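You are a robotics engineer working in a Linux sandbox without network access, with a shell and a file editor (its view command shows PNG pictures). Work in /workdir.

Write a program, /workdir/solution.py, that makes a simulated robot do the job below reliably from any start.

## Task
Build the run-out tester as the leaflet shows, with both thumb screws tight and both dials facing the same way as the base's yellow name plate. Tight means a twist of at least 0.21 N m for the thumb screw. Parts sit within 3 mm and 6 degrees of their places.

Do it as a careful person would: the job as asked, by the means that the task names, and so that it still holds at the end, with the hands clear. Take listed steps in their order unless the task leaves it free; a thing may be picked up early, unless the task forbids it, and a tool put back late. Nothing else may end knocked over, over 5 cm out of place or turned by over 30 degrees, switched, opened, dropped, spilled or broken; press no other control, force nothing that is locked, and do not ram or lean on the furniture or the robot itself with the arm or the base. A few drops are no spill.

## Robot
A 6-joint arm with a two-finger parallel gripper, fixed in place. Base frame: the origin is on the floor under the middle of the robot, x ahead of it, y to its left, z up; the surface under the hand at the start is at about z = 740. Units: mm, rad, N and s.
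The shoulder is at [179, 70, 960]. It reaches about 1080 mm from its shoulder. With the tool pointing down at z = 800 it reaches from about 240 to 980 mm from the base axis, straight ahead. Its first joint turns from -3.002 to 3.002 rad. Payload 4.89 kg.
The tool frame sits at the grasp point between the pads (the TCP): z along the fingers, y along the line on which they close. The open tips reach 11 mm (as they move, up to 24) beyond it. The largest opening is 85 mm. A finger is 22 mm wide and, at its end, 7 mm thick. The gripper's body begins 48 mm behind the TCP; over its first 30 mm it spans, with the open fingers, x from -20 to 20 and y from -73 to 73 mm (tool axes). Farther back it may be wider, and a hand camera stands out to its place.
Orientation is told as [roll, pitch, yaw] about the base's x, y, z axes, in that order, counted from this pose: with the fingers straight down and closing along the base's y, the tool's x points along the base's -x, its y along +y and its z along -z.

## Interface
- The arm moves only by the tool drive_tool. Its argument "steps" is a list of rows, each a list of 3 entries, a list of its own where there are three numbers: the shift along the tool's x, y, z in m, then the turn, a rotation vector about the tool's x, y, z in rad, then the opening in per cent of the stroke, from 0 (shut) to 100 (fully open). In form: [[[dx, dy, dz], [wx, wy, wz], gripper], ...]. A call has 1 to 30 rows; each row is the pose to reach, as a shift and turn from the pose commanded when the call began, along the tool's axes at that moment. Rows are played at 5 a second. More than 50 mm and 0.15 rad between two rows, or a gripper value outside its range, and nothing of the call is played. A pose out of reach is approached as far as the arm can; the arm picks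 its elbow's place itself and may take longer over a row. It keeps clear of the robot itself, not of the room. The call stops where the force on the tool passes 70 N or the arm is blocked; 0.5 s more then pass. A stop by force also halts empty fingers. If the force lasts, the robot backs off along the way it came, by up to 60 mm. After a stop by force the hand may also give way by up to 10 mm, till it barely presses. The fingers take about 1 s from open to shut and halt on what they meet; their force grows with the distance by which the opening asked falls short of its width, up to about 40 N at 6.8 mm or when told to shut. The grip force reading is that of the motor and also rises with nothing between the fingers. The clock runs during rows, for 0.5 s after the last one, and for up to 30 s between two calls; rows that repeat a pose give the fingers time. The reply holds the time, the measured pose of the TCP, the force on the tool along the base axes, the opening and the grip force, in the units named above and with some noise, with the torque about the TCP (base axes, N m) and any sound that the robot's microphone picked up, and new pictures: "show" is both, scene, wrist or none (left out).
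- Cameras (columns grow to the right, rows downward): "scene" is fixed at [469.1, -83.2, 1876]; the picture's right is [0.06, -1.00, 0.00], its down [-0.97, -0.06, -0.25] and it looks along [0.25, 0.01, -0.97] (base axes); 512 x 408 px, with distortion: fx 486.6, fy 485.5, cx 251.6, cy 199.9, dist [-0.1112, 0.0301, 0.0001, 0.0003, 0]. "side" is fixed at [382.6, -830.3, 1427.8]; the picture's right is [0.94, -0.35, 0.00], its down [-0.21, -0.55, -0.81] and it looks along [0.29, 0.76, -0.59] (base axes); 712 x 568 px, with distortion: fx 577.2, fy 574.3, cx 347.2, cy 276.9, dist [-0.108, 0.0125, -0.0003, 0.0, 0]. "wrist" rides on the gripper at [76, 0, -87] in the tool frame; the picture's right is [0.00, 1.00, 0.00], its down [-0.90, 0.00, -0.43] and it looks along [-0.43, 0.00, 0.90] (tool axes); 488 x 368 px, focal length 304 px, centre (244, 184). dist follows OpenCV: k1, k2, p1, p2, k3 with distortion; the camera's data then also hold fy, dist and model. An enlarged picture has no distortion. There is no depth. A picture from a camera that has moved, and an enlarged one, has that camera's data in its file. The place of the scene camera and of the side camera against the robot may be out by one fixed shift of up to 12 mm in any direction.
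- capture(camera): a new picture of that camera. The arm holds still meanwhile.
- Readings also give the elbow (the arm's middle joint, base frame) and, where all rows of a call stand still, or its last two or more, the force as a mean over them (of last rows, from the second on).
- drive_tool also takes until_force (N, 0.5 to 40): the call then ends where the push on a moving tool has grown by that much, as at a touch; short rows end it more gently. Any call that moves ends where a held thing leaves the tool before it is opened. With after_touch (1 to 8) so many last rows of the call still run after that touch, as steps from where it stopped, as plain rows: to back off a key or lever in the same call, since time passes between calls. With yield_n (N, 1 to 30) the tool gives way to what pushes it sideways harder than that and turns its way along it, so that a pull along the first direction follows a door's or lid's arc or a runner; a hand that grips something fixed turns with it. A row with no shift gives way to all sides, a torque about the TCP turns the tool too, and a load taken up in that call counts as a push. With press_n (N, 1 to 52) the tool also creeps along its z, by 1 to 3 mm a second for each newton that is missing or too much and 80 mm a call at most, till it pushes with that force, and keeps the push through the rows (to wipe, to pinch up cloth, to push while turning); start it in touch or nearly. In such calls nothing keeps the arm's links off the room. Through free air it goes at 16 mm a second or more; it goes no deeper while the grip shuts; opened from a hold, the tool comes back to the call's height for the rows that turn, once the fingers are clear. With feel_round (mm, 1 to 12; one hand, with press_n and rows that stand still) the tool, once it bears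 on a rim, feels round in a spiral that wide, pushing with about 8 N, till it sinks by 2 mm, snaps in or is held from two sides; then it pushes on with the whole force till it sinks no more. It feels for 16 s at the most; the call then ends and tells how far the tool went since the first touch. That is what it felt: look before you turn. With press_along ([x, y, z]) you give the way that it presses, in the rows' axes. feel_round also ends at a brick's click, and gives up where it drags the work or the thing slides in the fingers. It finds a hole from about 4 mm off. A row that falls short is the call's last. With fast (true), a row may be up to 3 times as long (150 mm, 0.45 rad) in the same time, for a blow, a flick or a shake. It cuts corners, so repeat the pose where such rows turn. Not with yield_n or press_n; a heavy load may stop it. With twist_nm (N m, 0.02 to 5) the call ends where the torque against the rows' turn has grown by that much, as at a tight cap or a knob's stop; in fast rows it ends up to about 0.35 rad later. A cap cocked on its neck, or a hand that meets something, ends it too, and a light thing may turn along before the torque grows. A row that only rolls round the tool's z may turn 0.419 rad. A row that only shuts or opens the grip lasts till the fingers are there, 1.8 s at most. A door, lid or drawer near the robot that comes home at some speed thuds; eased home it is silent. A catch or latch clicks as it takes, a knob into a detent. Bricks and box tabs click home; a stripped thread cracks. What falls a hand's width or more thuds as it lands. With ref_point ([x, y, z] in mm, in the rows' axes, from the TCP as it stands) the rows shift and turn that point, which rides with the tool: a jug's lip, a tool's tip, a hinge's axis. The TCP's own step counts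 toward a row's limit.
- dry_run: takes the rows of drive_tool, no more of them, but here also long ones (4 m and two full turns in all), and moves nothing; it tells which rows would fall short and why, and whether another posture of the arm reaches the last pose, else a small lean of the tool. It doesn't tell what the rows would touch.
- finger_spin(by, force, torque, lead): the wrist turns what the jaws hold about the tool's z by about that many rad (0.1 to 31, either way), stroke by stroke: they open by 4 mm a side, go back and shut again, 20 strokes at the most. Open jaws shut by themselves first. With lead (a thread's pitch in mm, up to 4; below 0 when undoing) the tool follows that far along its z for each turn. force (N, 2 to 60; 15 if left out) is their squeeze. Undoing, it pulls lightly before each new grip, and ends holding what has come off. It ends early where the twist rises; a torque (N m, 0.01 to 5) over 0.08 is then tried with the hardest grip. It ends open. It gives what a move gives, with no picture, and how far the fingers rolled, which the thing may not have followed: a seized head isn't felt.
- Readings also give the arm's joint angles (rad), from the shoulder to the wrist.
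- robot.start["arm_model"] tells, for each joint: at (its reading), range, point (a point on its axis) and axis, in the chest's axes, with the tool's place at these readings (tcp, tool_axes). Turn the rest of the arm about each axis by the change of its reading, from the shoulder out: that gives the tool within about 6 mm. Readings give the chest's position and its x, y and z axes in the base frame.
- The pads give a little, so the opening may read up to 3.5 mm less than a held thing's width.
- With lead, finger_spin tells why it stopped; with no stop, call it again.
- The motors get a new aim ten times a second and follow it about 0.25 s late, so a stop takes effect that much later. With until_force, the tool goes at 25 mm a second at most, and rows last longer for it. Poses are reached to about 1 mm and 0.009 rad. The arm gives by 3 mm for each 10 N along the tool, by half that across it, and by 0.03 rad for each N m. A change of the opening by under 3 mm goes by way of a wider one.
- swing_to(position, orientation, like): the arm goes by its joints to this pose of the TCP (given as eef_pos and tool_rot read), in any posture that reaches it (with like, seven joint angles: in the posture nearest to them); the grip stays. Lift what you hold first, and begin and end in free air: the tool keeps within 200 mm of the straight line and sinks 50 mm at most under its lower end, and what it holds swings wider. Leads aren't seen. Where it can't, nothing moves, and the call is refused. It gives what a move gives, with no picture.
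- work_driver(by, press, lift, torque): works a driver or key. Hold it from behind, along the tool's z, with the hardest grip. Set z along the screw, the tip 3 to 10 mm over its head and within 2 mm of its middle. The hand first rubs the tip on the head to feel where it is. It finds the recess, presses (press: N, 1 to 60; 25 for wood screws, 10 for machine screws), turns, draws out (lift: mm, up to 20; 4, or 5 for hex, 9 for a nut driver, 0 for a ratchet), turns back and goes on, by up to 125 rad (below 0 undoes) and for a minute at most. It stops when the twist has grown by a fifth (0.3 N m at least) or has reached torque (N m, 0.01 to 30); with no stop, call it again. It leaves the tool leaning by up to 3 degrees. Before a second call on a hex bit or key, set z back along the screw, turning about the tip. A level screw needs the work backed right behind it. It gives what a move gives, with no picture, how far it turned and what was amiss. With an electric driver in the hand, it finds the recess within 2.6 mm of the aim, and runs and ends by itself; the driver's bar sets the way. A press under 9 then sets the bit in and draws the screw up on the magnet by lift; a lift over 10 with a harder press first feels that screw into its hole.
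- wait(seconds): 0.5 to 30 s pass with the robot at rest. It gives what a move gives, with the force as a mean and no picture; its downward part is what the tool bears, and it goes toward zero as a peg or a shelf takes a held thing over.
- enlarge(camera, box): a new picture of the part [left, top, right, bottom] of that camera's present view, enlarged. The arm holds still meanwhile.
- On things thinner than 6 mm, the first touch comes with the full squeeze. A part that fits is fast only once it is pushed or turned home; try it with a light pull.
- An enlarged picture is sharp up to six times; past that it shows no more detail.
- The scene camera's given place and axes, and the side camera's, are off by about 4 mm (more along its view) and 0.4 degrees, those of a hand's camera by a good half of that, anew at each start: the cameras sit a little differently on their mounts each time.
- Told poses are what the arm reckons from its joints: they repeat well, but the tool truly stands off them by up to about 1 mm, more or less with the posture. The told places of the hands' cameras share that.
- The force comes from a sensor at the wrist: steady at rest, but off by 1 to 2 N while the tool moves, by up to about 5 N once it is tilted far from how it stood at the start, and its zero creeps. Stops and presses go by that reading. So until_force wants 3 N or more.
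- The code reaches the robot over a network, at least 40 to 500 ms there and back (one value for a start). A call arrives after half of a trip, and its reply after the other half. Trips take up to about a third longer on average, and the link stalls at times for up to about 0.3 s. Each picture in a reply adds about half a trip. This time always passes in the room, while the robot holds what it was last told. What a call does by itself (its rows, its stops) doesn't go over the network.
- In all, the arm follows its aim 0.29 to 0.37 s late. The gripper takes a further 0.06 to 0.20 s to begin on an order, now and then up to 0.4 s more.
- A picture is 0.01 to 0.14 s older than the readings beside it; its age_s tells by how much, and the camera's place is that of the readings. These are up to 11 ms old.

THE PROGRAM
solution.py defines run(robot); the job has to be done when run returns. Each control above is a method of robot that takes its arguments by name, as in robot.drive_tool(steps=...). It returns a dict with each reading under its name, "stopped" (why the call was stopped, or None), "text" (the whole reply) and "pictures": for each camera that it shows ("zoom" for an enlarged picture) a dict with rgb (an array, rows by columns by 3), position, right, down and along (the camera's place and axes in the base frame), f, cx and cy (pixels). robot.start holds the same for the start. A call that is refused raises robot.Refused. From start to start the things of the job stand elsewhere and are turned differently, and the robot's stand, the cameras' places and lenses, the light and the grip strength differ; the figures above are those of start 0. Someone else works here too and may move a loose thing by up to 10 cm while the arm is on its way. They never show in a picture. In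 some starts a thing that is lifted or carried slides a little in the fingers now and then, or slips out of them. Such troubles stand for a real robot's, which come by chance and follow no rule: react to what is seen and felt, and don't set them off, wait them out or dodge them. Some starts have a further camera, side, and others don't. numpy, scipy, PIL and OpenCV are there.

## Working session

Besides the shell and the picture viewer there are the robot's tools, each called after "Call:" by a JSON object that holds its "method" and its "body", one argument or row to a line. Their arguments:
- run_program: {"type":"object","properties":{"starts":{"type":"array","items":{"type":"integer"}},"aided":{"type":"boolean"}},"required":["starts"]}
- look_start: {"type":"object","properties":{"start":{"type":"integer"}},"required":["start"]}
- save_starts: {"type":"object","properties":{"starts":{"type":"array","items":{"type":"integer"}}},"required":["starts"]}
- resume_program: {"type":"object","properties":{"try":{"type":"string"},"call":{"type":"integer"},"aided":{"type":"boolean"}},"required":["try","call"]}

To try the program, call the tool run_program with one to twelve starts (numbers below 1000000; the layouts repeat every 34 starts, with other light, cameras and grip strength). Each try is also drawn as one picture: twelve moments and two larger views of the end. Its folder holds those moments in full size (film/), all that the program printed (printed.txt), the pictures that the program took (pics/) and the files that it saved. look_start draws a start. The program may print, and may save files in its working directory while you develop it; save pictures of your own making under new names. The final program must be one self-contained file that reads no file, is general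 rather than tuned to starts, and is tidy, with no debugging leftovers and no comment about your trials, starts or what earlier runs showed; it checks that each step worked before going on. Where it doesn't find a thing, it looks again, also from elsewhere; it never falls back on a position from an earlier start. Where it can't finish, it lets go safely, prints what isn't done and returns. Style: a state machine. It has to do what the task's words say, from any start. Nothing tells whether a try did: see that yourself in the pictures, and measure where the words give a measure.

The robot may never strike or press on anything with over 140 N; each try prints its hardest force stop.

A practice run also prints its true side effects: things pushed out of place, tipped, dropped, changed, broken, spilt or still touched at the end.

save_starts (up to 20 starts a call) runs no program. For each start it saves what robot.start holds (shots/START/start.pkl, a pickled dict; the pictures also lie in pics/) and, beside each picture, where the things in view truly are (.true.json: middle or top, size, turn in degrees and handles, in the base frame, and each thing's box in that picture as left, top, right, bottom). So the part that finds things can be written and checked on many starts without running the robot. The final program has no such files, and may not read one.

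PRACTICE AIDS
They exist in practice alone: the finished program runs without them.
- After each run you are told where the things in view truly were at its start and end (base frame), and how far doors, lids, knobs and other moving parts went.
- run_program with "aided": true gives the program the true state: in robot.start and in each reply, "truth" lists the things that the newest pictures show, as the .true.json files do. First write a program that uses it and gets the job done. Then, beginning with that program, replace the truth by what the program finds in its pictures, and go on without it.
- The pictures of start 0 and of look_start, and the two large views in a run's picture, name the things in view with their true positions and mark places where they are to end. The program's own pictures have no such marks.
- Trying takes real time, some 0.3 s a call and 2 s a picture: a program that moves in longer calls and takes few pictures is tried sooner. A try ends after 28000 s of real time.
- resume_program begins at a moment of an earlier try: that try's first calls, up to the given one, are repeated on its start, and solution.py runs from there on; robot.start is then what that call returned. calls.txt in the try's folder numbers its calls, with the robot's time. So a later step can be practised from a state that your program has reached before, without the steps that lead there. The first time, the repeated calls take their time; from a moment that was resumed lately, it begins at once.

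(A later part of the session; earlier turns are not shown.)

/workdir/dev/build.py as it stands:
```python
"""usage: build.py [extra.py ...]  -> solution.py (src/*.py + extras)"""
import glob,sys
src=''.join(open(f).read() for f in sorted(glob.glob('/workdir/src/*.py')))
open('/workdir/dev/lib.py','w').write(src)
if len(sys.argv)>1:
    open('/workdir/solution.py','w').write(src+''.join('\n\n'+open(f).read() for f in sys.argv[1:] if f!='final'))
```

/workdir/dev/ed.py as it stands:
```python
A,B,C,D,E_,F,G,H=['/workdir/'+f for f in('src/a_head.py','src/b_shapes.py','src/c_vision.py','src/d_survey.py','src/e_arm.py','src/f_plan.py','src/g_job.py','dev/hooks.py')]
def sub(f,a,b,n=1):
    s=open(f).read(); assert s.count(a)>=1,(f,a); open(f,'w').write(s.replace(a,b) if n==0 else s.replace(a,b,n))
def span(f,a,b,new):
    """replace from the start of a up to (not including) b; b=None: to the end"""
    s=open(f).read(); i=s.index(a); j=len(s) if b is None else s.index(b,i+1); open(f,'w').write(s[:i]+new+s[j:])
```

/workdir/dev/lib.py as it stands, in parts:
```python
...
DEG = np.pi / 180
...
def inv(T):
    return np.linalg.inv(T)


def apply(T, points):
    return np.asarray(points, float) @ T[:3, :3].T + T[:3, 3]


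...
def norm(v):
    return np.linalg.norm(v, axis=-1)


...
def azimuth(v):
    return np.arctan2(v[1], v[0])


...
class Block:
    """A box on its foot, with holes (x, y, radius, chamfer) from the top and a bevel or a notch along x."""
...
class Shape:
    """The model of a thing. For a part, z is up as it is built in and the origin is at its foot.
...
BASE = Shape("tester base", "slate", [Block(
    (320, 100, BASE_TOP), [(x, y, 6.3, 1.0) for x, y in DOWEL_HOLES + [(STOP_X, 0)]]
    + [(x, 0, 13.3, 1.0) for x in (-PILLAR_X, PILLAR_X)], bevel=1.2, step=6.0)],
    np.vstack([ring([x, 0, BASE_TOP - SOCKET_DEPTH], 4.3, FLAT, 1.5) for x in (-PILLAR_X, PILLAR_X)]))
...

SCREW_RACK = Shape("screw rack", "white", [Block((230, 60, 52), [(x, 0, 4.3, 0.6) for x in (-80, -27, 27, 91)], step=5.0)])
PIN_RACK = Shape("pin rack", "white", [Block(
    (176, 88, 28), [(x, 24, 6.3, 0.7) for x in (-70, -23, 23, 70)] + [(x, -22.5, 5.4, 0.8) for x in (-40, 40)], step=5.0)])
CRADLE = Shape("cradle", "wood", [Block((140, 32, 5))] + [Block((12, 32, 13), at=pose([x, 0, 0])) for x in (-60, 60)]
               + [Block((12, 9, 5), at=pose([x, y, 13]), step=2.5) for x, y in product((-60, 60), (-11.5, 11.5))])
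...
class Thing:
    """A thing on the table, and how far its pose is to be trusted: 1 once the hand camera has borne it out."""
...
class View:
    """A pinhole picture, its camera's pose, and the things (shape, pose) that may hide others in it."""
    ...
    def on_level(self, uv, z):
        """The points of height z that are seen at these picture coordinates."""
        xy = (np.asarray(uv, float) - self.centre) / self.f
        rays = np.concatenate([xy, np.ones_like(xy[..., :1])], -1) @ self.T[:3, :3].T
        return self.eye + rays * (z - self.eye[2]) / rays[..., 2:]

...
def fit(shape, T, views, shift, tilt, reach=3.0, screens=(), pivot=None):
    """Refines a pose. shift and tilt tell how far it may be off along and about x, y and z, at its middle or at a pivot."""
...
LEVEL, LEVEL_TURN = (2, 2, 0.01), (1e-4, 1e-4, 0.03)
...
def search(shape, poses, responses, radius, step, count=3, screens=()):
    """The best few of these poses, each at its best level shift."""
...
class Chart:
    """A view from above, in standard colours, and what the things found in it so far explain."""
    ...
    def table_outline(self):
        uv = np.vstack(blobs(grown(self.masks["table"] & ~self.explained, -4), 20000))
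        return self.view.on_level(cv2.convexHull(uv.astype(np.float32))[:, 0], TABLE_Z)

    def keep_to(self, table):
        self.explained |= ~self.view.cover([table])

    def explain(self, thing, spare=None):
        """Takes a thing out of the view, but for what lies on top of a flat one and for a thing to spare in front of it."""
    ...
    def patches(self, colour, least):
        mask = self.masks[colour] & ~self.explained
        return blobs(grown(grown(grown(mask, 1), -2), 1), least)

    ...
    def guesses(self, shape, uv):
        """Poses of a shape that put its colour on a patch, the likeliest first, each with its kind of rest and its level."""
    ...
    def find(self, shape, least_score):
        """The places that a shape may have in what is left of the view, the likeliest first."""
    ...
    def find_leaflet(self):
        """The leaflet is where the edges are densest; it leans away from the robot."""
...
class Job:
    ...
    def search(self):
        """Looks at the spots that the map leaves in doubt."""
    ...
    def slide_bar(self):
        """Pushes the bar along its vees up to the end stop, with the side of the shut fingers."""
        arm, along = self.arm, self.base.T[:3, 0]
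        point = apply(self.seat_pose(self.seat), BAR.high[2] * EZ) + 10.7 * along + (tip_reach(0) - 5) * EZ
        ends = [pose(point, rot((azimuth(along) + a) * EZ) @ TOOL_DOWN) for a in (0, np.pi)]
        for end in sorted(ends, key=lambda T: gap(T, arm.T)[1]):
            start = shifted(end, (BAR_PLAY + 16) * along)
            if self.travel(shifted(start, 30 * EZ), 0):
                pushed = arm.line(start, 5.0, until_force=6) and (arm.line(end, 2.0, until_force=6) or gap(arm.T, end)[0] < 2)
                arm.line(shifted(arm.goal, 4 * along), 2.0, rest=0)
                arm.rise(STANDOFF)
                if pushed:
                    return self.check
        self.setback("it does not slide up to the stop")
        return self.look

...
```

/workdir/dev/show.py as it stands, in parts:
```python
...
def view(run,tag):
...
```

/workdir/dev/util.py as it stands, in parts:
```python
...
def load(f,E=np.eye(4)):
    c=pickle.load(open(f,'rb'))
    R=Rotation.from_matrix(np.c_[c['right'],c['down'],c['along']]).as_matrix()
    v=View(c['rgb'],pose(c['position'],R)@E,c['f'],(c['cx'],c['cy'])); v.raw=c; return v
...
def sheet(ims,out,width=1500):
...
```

View /tmp/a.png

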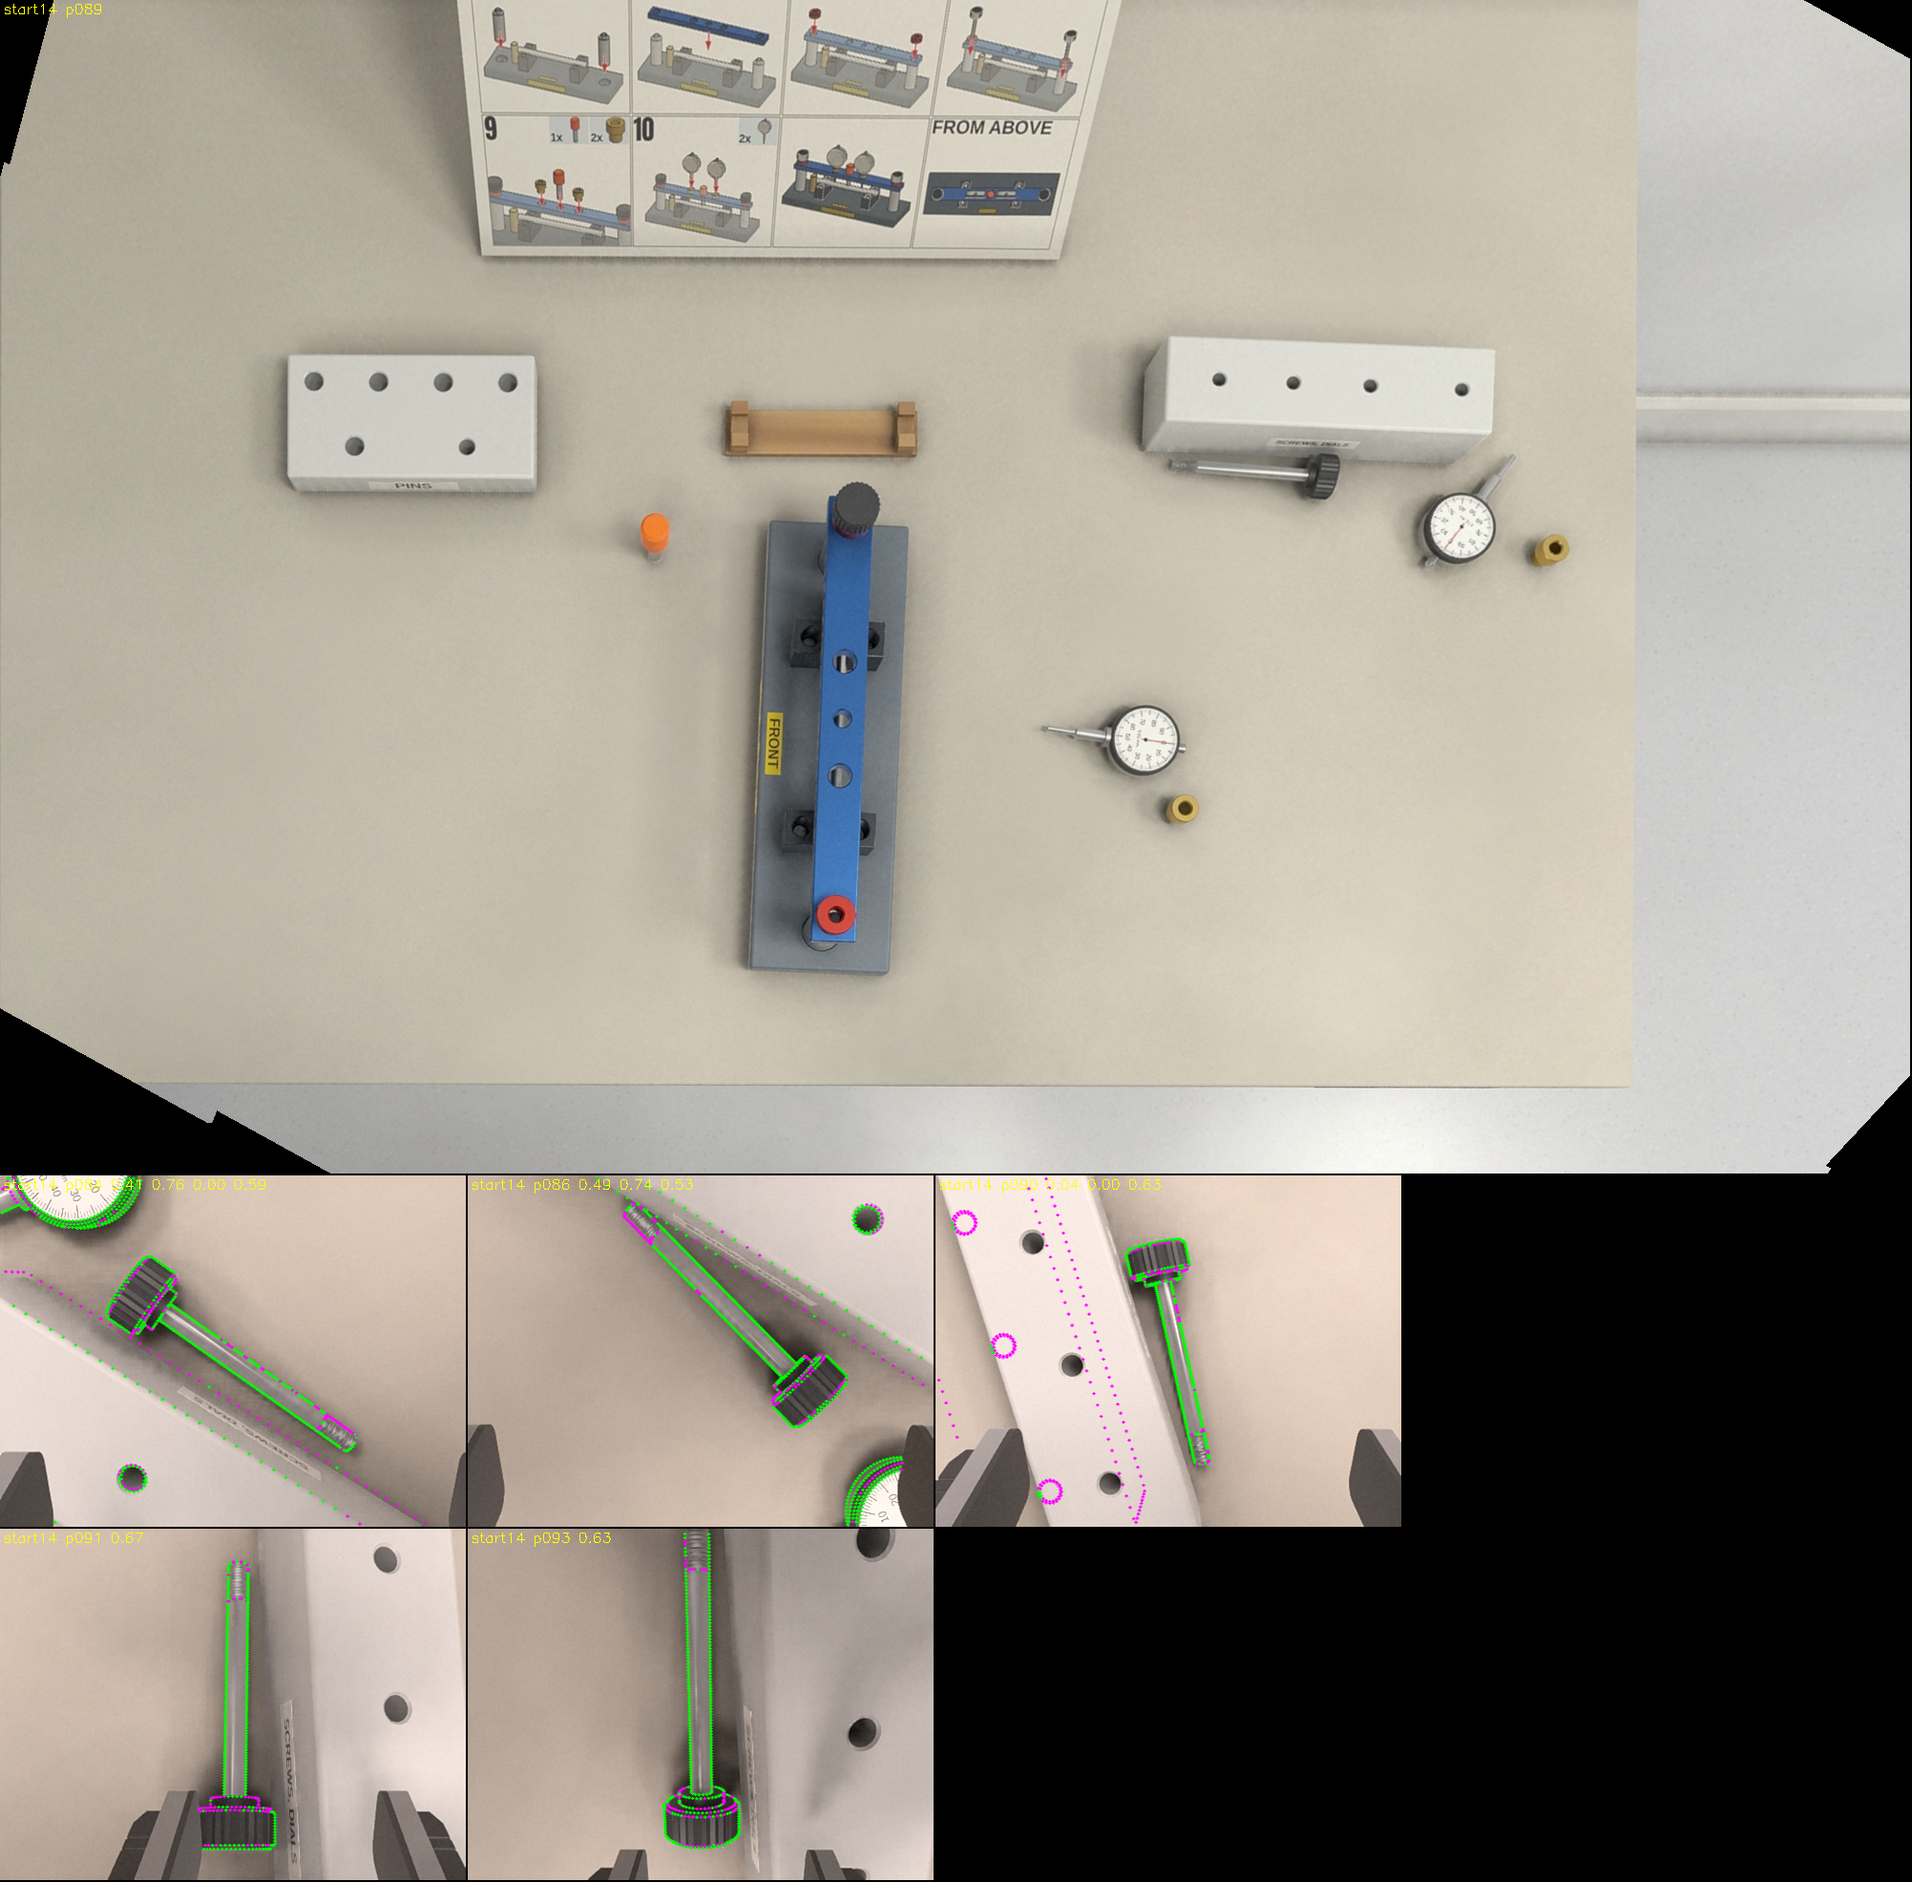

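```bash
cd /workdir/dev; cat util.py | head -40; cat plan0.py | head -30; cat > t21.py <<'EOF'
from show import *
import re,glob
# base fits in carry: narrow against wide
for run in sorted(glob.glob('/workdir/runs/01[568]_start*')):
    run=run.split('/')[-1]; out=[]
    for name,T,score,views,who in pickle.load(open(f'/workdir/runs/{run}/fits.pkl','rb')):
        if who=='carry':
            v=view(run,views[0][0]); base=next(t for t in v.things if t.shape is BASE)
            sc=[(t.shape,v.d['tool']@v.d['in_hand'] if t is v.part else t.T) for t in v.things if t is not base]
            mv=inv(base.T)@T
            if norm(mv[:2,3])>1.2:
                n=fit(BASE,base.T,[v],(0.7,0.7,0.01),(1e-4,1e-4,0.002),2.0,sc); w=fit(BASE,base.T,[v],(3,3,0.01),LEVEL_TURN,4.0,sc)
                print(run,views[0][0],v.part.shape.name,'narrow %.2f'%n.score,(inv(base.T)@n.T)[:2,3].round(1),'wide %.2f'%w.score,(inv(base.T)@w.T)[:2,3].round(1),w.samples)
EOF
python3 t21.py
```

```text
import pickle,glob,json,os,sys,time
sys.path.insert(0,'/workdir/dev')
from lib import *
np.set_printoptions(precision=2,suppress=True,linewidth=160)
def load(f,E=np.eye(4)):
    c=pickle.load(open(f,'rb'))
    R=Rotation.from_matrix(np.c_[c['right'],c['down'],c['along']]).as_matrix()
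    v=View(c['rgb'],pose(c['position'],R)@E,c['f'],(c['cx'],c['cy'])); v.raw=c; return v
def overlay(v,items,scale=2,crop=True,label='',pad=15):
    im=cv2.resize(v.rgb,None,fx=scale,fy=scale,interpolation=cv2.INTER_CUBIC); al=[]
    for shape,T in items:
        p=Probe(v,shape,T,1); s=p.support(T); al.append(p.uv)
        for (u,w),k in zip(p.uv*scale,s): cv2.circle(im,(int(u*8-4),int(w*8-4)),8,(0,255,0) if k>.4 else (255,0,255),-1,cv2.LINE_AA,3)
    al=np.vstack(al)
    if crop and len(al):
        lo=np.maximum((al.min(0)-pad)*scale,0).astype(int); hi=((al.max(0)+pad)*scale).astype(int); im=im[lo[1]:hi[1],lo[0]:hi[0]].copy()
    cv2.putText(im,label,(3,12),0,.45,(255,255,0),1); return im
def sheet(ims,out,width=1500):
    rows=[[]];x=0
    for m in ims:
        if x+m.shape[1]>width and rows[-1]: rows.append([]);x=0
        rows[-1].append(m);x+=m.shape[1]+2
    W=np.zeros((sum(max(m.shape[0] for m in r)+2 for r in rows),max(sum(m.shape[1]+2 for m in r) for r in rows),3),np.uint8);y=0
    for r in rows:
        x=0
        for m in r: W[y:y+m.shape[0],x:x+m.shape[1]]=m;x+=m.shape[1]+2
        y+=max(m.shape[0] for m in r)+2
    cv2.imwrite(out,W[...,::-1])
"""offline helper: job=offline(run,state)"""
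from util import *
import lib,types
src=open('/workdir/dev/hooks.py').read()
exec(src[src.index('_SH = '):src.index('STATES = ')])
def offline(run,state):
    r=types.SimpleNamespace(start=pickle.load(open('/workdir/shots/0/start.pkl','rb')))
    j=Job(r); s=pickle.load(open(glob.glob(f'/workdir/runs/{run}/states/{state}*')[0],'rb')); _restore(j,s); j.arm.q=s['q']; j.arm.T=j.arm.goal
    return j
015_start10 p038 vee block narrow 0.58 [ 0.1 -0.1] wide 0.56 [ 0.  -1.3] 327
015_start10 p044 end stop narrow 0.58 [-0.  2.] wide 0.58 [-0.   1.6] 310
015_start10 p070 collar narrow 0.47 [0.9 0.1] wide 0.49 [1.2 0.6] 183
015_start18 p065 pillar narrow 0.54 [0.7 1. ] wide 0.55 [0.9 0.9] 293
015_start18 p122 dial narrow 0.50 [ 0.4 -0.7] wide 0.51 [ 1.  -0.7] 318
015_start18 p144 dial narrow 0.50 [ 0.6 -0.5] wide 0.52 [ 1.1 -0.4] 324
015_start2 p055 test bar narrow 0.50 [-0.   0.2] wide 0.50 [-3.8  0.2] 174
015_start2 p060 pillar narrow 0.61 [ 2.6 -0.2] wide 0.61 [ 2.8 -0.4] 207
015_start2 p080 collar narrow 0.66 [-1.4  0.6] wide 0.66 [-1.6  0.7] 166
015_start2 p101 orange pin narrow 0.58 [ 1.  -0.7] wide 0.61 [ 1.6 -0.7] 289
015_start2 p126 dial narrow 0.44 [-0.2 -0.6] wide 0.51 [-0.2 -0.3] 51
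015_start4 p023 dowel narrow 0.60 [ 0.4 -1.1] wide 0.61 [ 0.4 -1.1] 377
015_start4 p038 vee block narrow 0.57 [ 0.1 -1.3] wide 0.57 [ 0.1 -1.4] 330
015_start4 p043 end stop narrow 0.58 [-0.1  1.4] wide 0.58 [-0.1  1.3] 342
015_start4 p059 pillar narrow 0.62 [ 0.4 -1.3] wide 0.63 [ 0.4 -1.6] 175
015_start4 p069 collar narrow 0.52 [1.  0.5] wide 0.53 [1.2 1.1] 170
015_start4 p074 collar narrow 0.58 [-0.5 -2.2] wide 0.59 [-0.8 -2.2] 92
015_start4 p096 orange pin narrow 0.58 [-0.5 -1.7] wide 0.59 [-0.4 -1.8] 292
015_start6 p062 pillar narrow 0.48 [ 0.8 -1. ] wide 0.48 [ 0.8 -1.1] 298
015_start9 p077 collar narrow 0.65 [-1.  -0.1] wide 0.64 [-1.1 -0.6] 172
015_start9 p103 orange pin narrow 0.57 [1.  0.4] wide 0.60 [1.6 0.5] 190
015_start9 p123 dial narrow 0.48 [ 1.5 -0.2] wide 0.47 [1.9 0. ] 93
016_start13 p061 pillar narrow 0.61 [-0.1  1.8] wide 0.61 [-0.1  2. ] 218
016_start13 p076 collar narrow 0.56 [-1.3  0.2] wide 0.59 [-1.5  0. ] 180
016_start13 p101 bush narrow 0.68 [ 0.6 -0.2] wide 0.70 [ 1.6 -0.2] 141
016_start13 p111 dial narrow 0.27 [-0.2  0.1] wide 0.28 [1.  0.9] 14
016_start16 p102 collar narrow 0.55 [-0.8 -1.1] wide 0.60 [-1.3 -0.9] 32
016_start16 p107 thumb screw narrow 0.56 [-0.2 -0.4] wide 0.59 [-1.2 -0.6] 158
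016_start16 p133 bush narrow 0.55 [0.3 0.3] wide 0.55 [1.7 0.3] 182
016_start16 p141 bush narrow 0.51 [-0.8 -0.2] wide 0.55 [-2.  -0.3] 146
016_start18 p067 pillar narrow 0.56 [0.6 1. ] wide 0.56 [0.7 1.1] 294
016_start18 p123 dial narrow 0.54 [-1.2 -0.8] wide 0.54 [-1.5 -0.9] 260
016_start5 p065 pillar narrow 0.58 [0.1 1.6] wide 0.59 [0.1 1.5] 217
016_start5 p086 collar narrow 0.56 [0.5 0.7] wide 0.55 [0.8 1.1] 96
016_start9 p079 collar narrow 0.63 [-1.  -0.1] wide 0.65 [-1.1 -0.7] 162
016_start9 p085 thumb screw narrow 0.03 [0.  0.1] wide 0.25 [1.4 0.2] 2
016_start9 p091 thumb screw narrow 0.43 [1.1 0.4] wide 0.46 [1.5 0.7] 315
018_start0 p065 pillar narrow 0.58 [-0.  -0.7] wide 0.60 [-0.  -1.2] 212
018_start12 p054 test bar narrow 0.48 [-0.   0.2] wide 0.50 [-1.7  0.2] 177
018_start12 p060 pillar narrow 0.64 [ 1.1 -0.1] wide 0.64 [ 1.2 -0.1] 189
018_start12 p080 collar narrow 0.66 [-1.7 -0.1] wide 0.65 [-1.9 -0.4] 168
018_start12 p110 orange pin narrow 0.59 [0.2 0.1] wide 0.61 [1.3 0.2] 161
018_start12 p131 dial narrow 0.59 [-1.5 -0.3] wide 0.65 [-1.8  0.1] 93
018_start14 p072 collar narrow 0.61 [-1.3  0.3] wide 0.60 [-1.4 -0. ] 164
018_start8 p050 test bar narrow 0.44 [-0.3  0.2] wide 0.45 [-4.4  0.1] 162
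018_start8 p056 pillar narrow 0.30 [-0.1 -0.3] wide 0.57 [ 4.2 -0.2] 212
018_start9 p051 test bar narrow 0.44 [0.5 0. ] wide 0.45 [1.3 0.2] 170
018_start9 p078 collar narrow 0.62 [-1.2  0.1] wide 0.62 [-1.3 -0.4] 166
018_start9 p084 thumb screw narrow 0.09 [0.  0.1] wide 0.25 [1.3 0. ] 2
018_start9 p106 bush narrow 0.69 [-0.5 -0.9] wide 0.71 [-1.4 -0.6] 115
018_start9 p114 dial narrow 0.51 [1.6 0.2] wide 0.54 [2.3 1. ] 91
018_start9 p124 dial narrow 0.44 [ 0.9 -0.3] wide 0.47 [ 1.3 -0.1] 98
```

```bash
cd /workdir/dev; cat > t22.py <<'EOF'
from show import *
import glob
ims=[]
for run,tag in [('018_start14','p089'),('018_start14','p001')]:
    v=view(run,tag); 
    ch=Chart(v); t=time.time()
    fs=ch.find(SCREW_RACK,0.1); print(run,tag,[(round(f.score,2),apply(f.T,SCREW_RACK.middle).round(),round(azimuth(f.T[:3,0])/DEG)) for f in fs],time.time()-t)
    for uv in ch.patches('white',4000/ch.pixel**2):
        print(' patch',len(uv)*ch.pixel**2,v.on_level(uv.mean(0),792))
        if v.on_level(uv.mean(0),792)[1]<-200 and len(uv)*ch.pixel**2<25000:
            g=ch.guesses(SCREW_RACK,uv); print([(round(x[0],2),apply(x[1],SCREW_RACK.middle).round()[:2],round(azimuth(x[1][:3,0])/DEG)) for x in g[:6]])
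    im=np.clip(v.rgb,0,255).astype(np.uint8).copy(); im[ch.masks['white']]=(im[ch.masks['white']]*[1,.6,.6]).astype(np.uint8)
    ims.append(im[300:700,1100:1800])
sheet(ims,'/tmp/a.png')
EOF
python3 t22.py
```

```text
018_start14 p089 [(np.float64(0.51), array([ 860., -336.,  766.]), -92), (np.float64(0.3), array([850., 333., 766.]), 90)] 2.8779654502868652
 patch 136395.76145179235 [ 505.29 -544.44  792.  ]
 patch 53512.15190875323 [ 990.43 -641.55  792.  ]
 patch 14545.289555305979 [835.83 304.17 792.  ]
 patch 14452.78178215057 [ 859.77 -335.71  792.  ]
[(np.float32(0.72), array([ 882., -345.]), 84), (np.float32(0.69), array([ 883., -347.]), 82), (np.float32(0.68), array([ 882., -344.]), 86), (np.float32(0.67), array([ 887., -345.]), 80), (np.float32(0.66), array([ 883., -345.]), 88), (np.float32(0.64), array([ 882., -351.]), -90)]
018_start14 p001 [(np.float64(0.45), array([ 853., -333.,  766.]), -93), (np.float64(0.38), array([ 873., -695.,  766.]), -90), (np.float64(0.28), array([843., 310., 766.]), 90)] 5.6729326248168945
 patch 137420.748345937 [ 496.4  -540.05  792.  ]
 patch 53755.520016269846 [ 981.73 -638.99  792.  ]
 patch 14612.413294809878 [828.77 308.67 792.  ]
 patch 14504.67909106959 [ 851.49 -332.13  792.  ]
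[(np.float32(0.71), array([ 874., -341.]), 84), (np.float32(0.69), array([ 875., -343.]), 82), (np.float32(0.69), array([ 874., -340.]), 86), (np.float32(0.66), array([ 879., -341.]), 80), (np.float32(0.66), array([ 875., -341.]), 88), (np.float32(0.6), array([ 875., -348.]), -90)]
 patch 4034.7421213271036 [ 833.12 -653.83  792.  ]
[(np.float32(0.93), array([ 864., -688.]), -8), (np.float32(0.93), array([ 871., -703.]), 144), (np.float32(0.92), array([ 861., -694.]), -32), (np.float32(0.92), array([ 816., -685.]), -166), (np.float32(0.92), array([ 863., -686.]), -10), (np.float32(0.92), array([ 863., -693.]), -2)]
```

```bash
cd /workdir/dev; cat > e1.py <<'EOF'
from ed import *
span(B,'SCREW_RACK = Shape(','CRADLE = Shape(','''SCREW_RACK = Shape("screw rack", "white", [Block((230, 60, 52), [(x, 0, 4.3, 0.6) for x in (-80, -27, 27, 91)], step=5.0)],
                   painted=lambda p: p[:, 2] > 51)
PIN_RACK = Shape("pin rack", "white", [Block(
    (176, 88, 28), [(x, 24, 6.3, 0.7) for x in (-70, -23, 23, 70)] + [(x, -22.5, 5.4, 0.8) for x in (-40, 40)], step=5.0)],
    painted=lambda p: p[:, 2] > 27)
''')
sub(G,"+ 10.7 * along","+ 11.5 * along")
EOF
cp lib.py lib_old.py; python3 e1.py; cd ..; python3 dev/build.py; cd dev; cat > t22.py <<'EOF'
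from show import *
import glob,lib_old
def go(L,run,tag):
    v=view(run,tag); ch=L.Chart(L.View(v.rgb,v.T,v.f,v.centre)); ch.explain(L.Thing(L.LEAFLET,ch.find_leaflet().T)); ch.keep_to(ch.table_outline()); out=''
    for s in (L.SCREW_RACK,L.PIN_RACK):
        f=ch.find(s,0.1)[0]; out+=' %.2f %s %d'%(f.score,apply(f.T,s.middle).round()[:2],round(azimuth(f.T[:3,0])/DEG))
    return out
import lib
for d in sorted(glob.glob('/workdir/runs/01[0-9]_start*/views/p001.pkl')):
    run=d.split('/')[3]
    if run[:3] in sys.argv[1:]: print(run,go(lib_old,run,'p001'),'|',go(lib,run,'p001'),flush=True)
EOF
ls -d ../runs/01[0-4]* | tr '\n' ' '; (python3 t22.py 018 > /tmp/o1 & python3 t22.py 016 015 > /tmp/o2; wait); cat /tmp/o1 /tmp/o2
```

```text
../runs/010_start0 ../runs/010_start10 ../runs/010_start3 ../runs/010_start5 ../runs/011_start11 ../runs/012_start3 ../runs/013_start10 ../runs/013_start18 ../runs/013_start2 ../runs/013_start9 ../runs/014_start1 ../runs/014_start10 ../runs/014_start12 ../runs/014_start18 ../runs/014_start2 ../runs/014_start4 ../runs/014_start6 ../runs/014_start9 018_start0  0.56 [ 887. -292.] -90 0.76 [846. 324.] -90 |  0.69 [ 887. -292.] -90 0.76 [846. 324.] -90
018_start12  0.70 [ 831. -431.] -88 0.66 [797. 191.] -90 |  0.70 [ 831. -431.] -88 0.66 [797. 191.] -90
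018_start14  0.45 [ 853. -333.] -93 0.62 [841. 314.] -90 |  0.68 [ 852. -333.] -92 0.75 [842. 314.] -90
018_start3  0.75 [ 839. -258.] -90 0.73 [800. 353.] -90 |  0.75 [ 839. -258.] -90 0.73 [800. 353.] -90
018_start7  0.59 [ 841. -316.] -90 0.60 [812. 289.] -84 |  0.70 [ 841. -316.] -90 0.71 [812. 289.] -84
018_start8  0.57 [ 959. -306.] -86 0.64 [891. 310.] -90 |  0.70 [ 959. -306.] -86 0.70 [891. 310.] -90
018_start9  0.72 [ 733. -342.] -91 0.75 [699. 255.] -90 |  0.72 [ 733. -342.] -91 0.75 [699. 255.] -90
015_start1  0.60 [ 884. -414.] -92 0.67 [859. 206.] -90 |  0.70 [ 884. -414.] -92 0.71 [859. 206.] -90
015_start10  0.60 [ 894. -299.] -90 0.60 [859. 306.] -85 |  0.73 [ 894. -299.] -90 0.75 [859. 306.] -85
015_start18  0.51 [ 895. -442.] -94 0.57 [847. 207.] -90 |  0.57 [ 895. -442.] -94 0.62 [847. 207.] -90
015_start2  0.61 [ 839. -360.] -90 0.62 [801. 250.] -90 |  0.70 [ 839. -360.] -90 0.70 [801. 250.] -90
015_start4  0.60 [ 790. -404.] -90 0.71 [751. 209.] -90 |  0.68 [ 790. -404.] -90 0.76 [751. 209.] -90
015_start6  0.51 [ 783. -454.] -90 0.60 [783. 164.] -89 |  0.64 [ 783. -454.] -90 0.68 [783. 164.] -89
015_start9  0.72 [ 733. -342.] -91 0.75 [699. 255.] -90 |  0.72 [ 733. -342.] -91 0.75 [699. 255.] -90
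016_start1  0.60 [ 884. -414.] -92 0.68 [859. 206.] -91 |  0.70 [ 884. -414.] -92 0.71 [859. 206.] -90
016_start13  0.62 [ 850. -346.] -90 0.59 [810. 267.] -90 |  0.69 [ 850. -346.] -90 0.74 [810. 267.] -90
016_start15  0.55 [ 930. -307.] -90 0.51 [889. 300.] -90 |  0.67 [ 930. -307.] -90 0.62 [889. 300.] -90
016_start16  0.68 [ 889. -403.] -90 0.70 [853. 208.] -90 |  0.68 [ 889. -403.] -90 0.71 [853. 208.] -90
016_start18  0.51 [ 895. -442.] -94 0.57 [847. 207.] -90 |  0.56 [ 895. -442.] -94 0.62 [847. 207.] -90
016_start5  0.62 [ 839. -457.] -90 0.74 [802. 155.] -90 |  0.69 [ 839. -457.] -90 0.74 [802. 155.] -90
016_start9  0.72 [ 733. -342.] -91 0.75 [699. 255.] -90 |  0.72 [ 733. -342.] -91 0.75 [699. 255.] -90
```

```bash
cd /workdir; grep -H "fit nb" runs/01[568]_start*/log.txt | python3 -c "
import sys,re,collections
n=0;bad=[]
for l in sys.stdin:
    m=re.search(r'runs/(\S+)/log.txt:\s+fit nb (.*) score (\S+) n (\d+)',l)
    if int(m[4])>40:
        n+=1
        if float(m[3])<0.3: bad.append((m[1],m[2],float(m[3]),int(m[4])))
print(n,len(bad))
c=collections.defaultdict(list)
for b in bad: c[b[0],b[1]].append('%.2f/%d'%b[2:])
for k,v in c.items(): print(*k,' '.join(v[:8]))
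"; python3 dev/brief.py 018_start12 018_start3 018_start0| grep -A1 '!!\|####' | cut -c1-330
```

```text
859 24
016_start18 thumb screw 0.24/86
016_start9 bush 0.05/64 0.06/87 0.10/83 0.07/118 0.10/83
016_start9 thumb screw 0.13/220
016_start9 dial 0.29/86
018_start14 screw rack 0.04/195 0.04/163 0.03/107 0.03/106 0.03/107 0.04/163 0.03/107 0.03/107
018_start3 dial 0.01/213
##### 018_start12
survey 0:dowel  #0 r0 c0.59 SEA
--
look 2:dowel dowel #69 r317 f0.75 l0.70 l0.69 two0.60 cost9.62 t30 ASIDE p0.03(-3.0,0.2) !!it has moved
look 2:dowel dowel #75 r340 l0.09 !!it is not where it was
survey 2:dowel  #77 r344 SEA
--
look 13:thumb screw thumb screw #347 r1106 f0.68 l0.58 l0.58 cost1.58 t46 p0.65(-0.2,-0.4) {stopped in row 23: the held thing left the tool; the commanded pose is now the measured one} !!it slipped out
survey 13:thumb screw  #357 r1130 SEA
--
look 14:thumb screw thumb screw #404 r1734 f0.72 l0.61 l0.60 two0.51 !!the orange pin is in the way cost3.41 t39
look 14:thumb screw orange pin aside #408 r1745 f0.81 l0.84 l0.84 two0.78 cost1.03 t0 ASIDE p0.76(0.2,0.3) hand0.72(-0.1,-0.1,0.2;0.5) PUT
--
look 16:bush bush #472 r2461 f0.77 l0.64 l0.63 cost3.75 t0 p0.72(0.5,-0.1) {stopped in row 10: the held thing left the tool; the commanded pose is now the measured one} !!it slipped out
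survey 16:bush  #480 r2479 SEA
--
##### 018_start3
survey 0:dowel  #0 r0 c0.61 SEA
--
look 16:bush bush #401 r2417 f0.84 l0.75 l0.75 cost3.77 t0 p0.70(-0.0,-0.2) {stopped in row 15: the held thing left the tool; the commanded pose is now the measured one} !!it slipped out
survey 16:bush  #410 r2441 SEA
look 16:bush bush #432 r2482 f0.73 l0.59 l0.60 two0.53 cost23.82 t8 ASIDE p0.61(0.5,-1.0) {stopped in row 25: the held thing left the tool; the commanded pose is now the measured one ['heard: thud']} !!it slipped out
survey 16:bush  #443 r2525 SEA
--
##### 018_start0
survey 0:dowel  #0 r0 c0.58 SEA
--
look 4:vee block vee block #102 r414 f0.61 l0.76 l0.76 cost0.04 t0 p0.01(0.1,0.3) !!it has moved
look 4:vee block vee block #106 r423 f0.57 l0.01 l0.69 cost0.04 t0 p0.70(-0.2,0.4) c0.64 hand0.69(-0.0,0.1,0.4;0.2) a0.68(0.1,0.3) INS z825.4 F(-0.1,0.8,-3.1) z802.4 F(-0.3,0.2,-2.2) z802.3 F(-4.4,0.4,11.1) chk0.67 z784.0
--
look 7:test bar test bar #163 r584 f0.69 l0.52 l0.52 two0.51 !!the bridge is in the way cost11.86 t23
look 7:test bar bridge aside #167 r622 f0.71 l0.73 l0.73 two0.70 cost1.49 t0 ASIDE p0.67(0.0,-0.1) hand0.71(-0.0,0.1,0.3;-0.2) PUT
--
nudge 19:dial dial #466 r2671 !!it has to be pushed clear
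look 19:dial dial #471 r2711 f0.71 l0.06 l0.60 cost12.32 t30 ASIDE p0.50(-0.2,-0.3) hand0.56(0.2,0.2,0.1;-0.3) PUT
```

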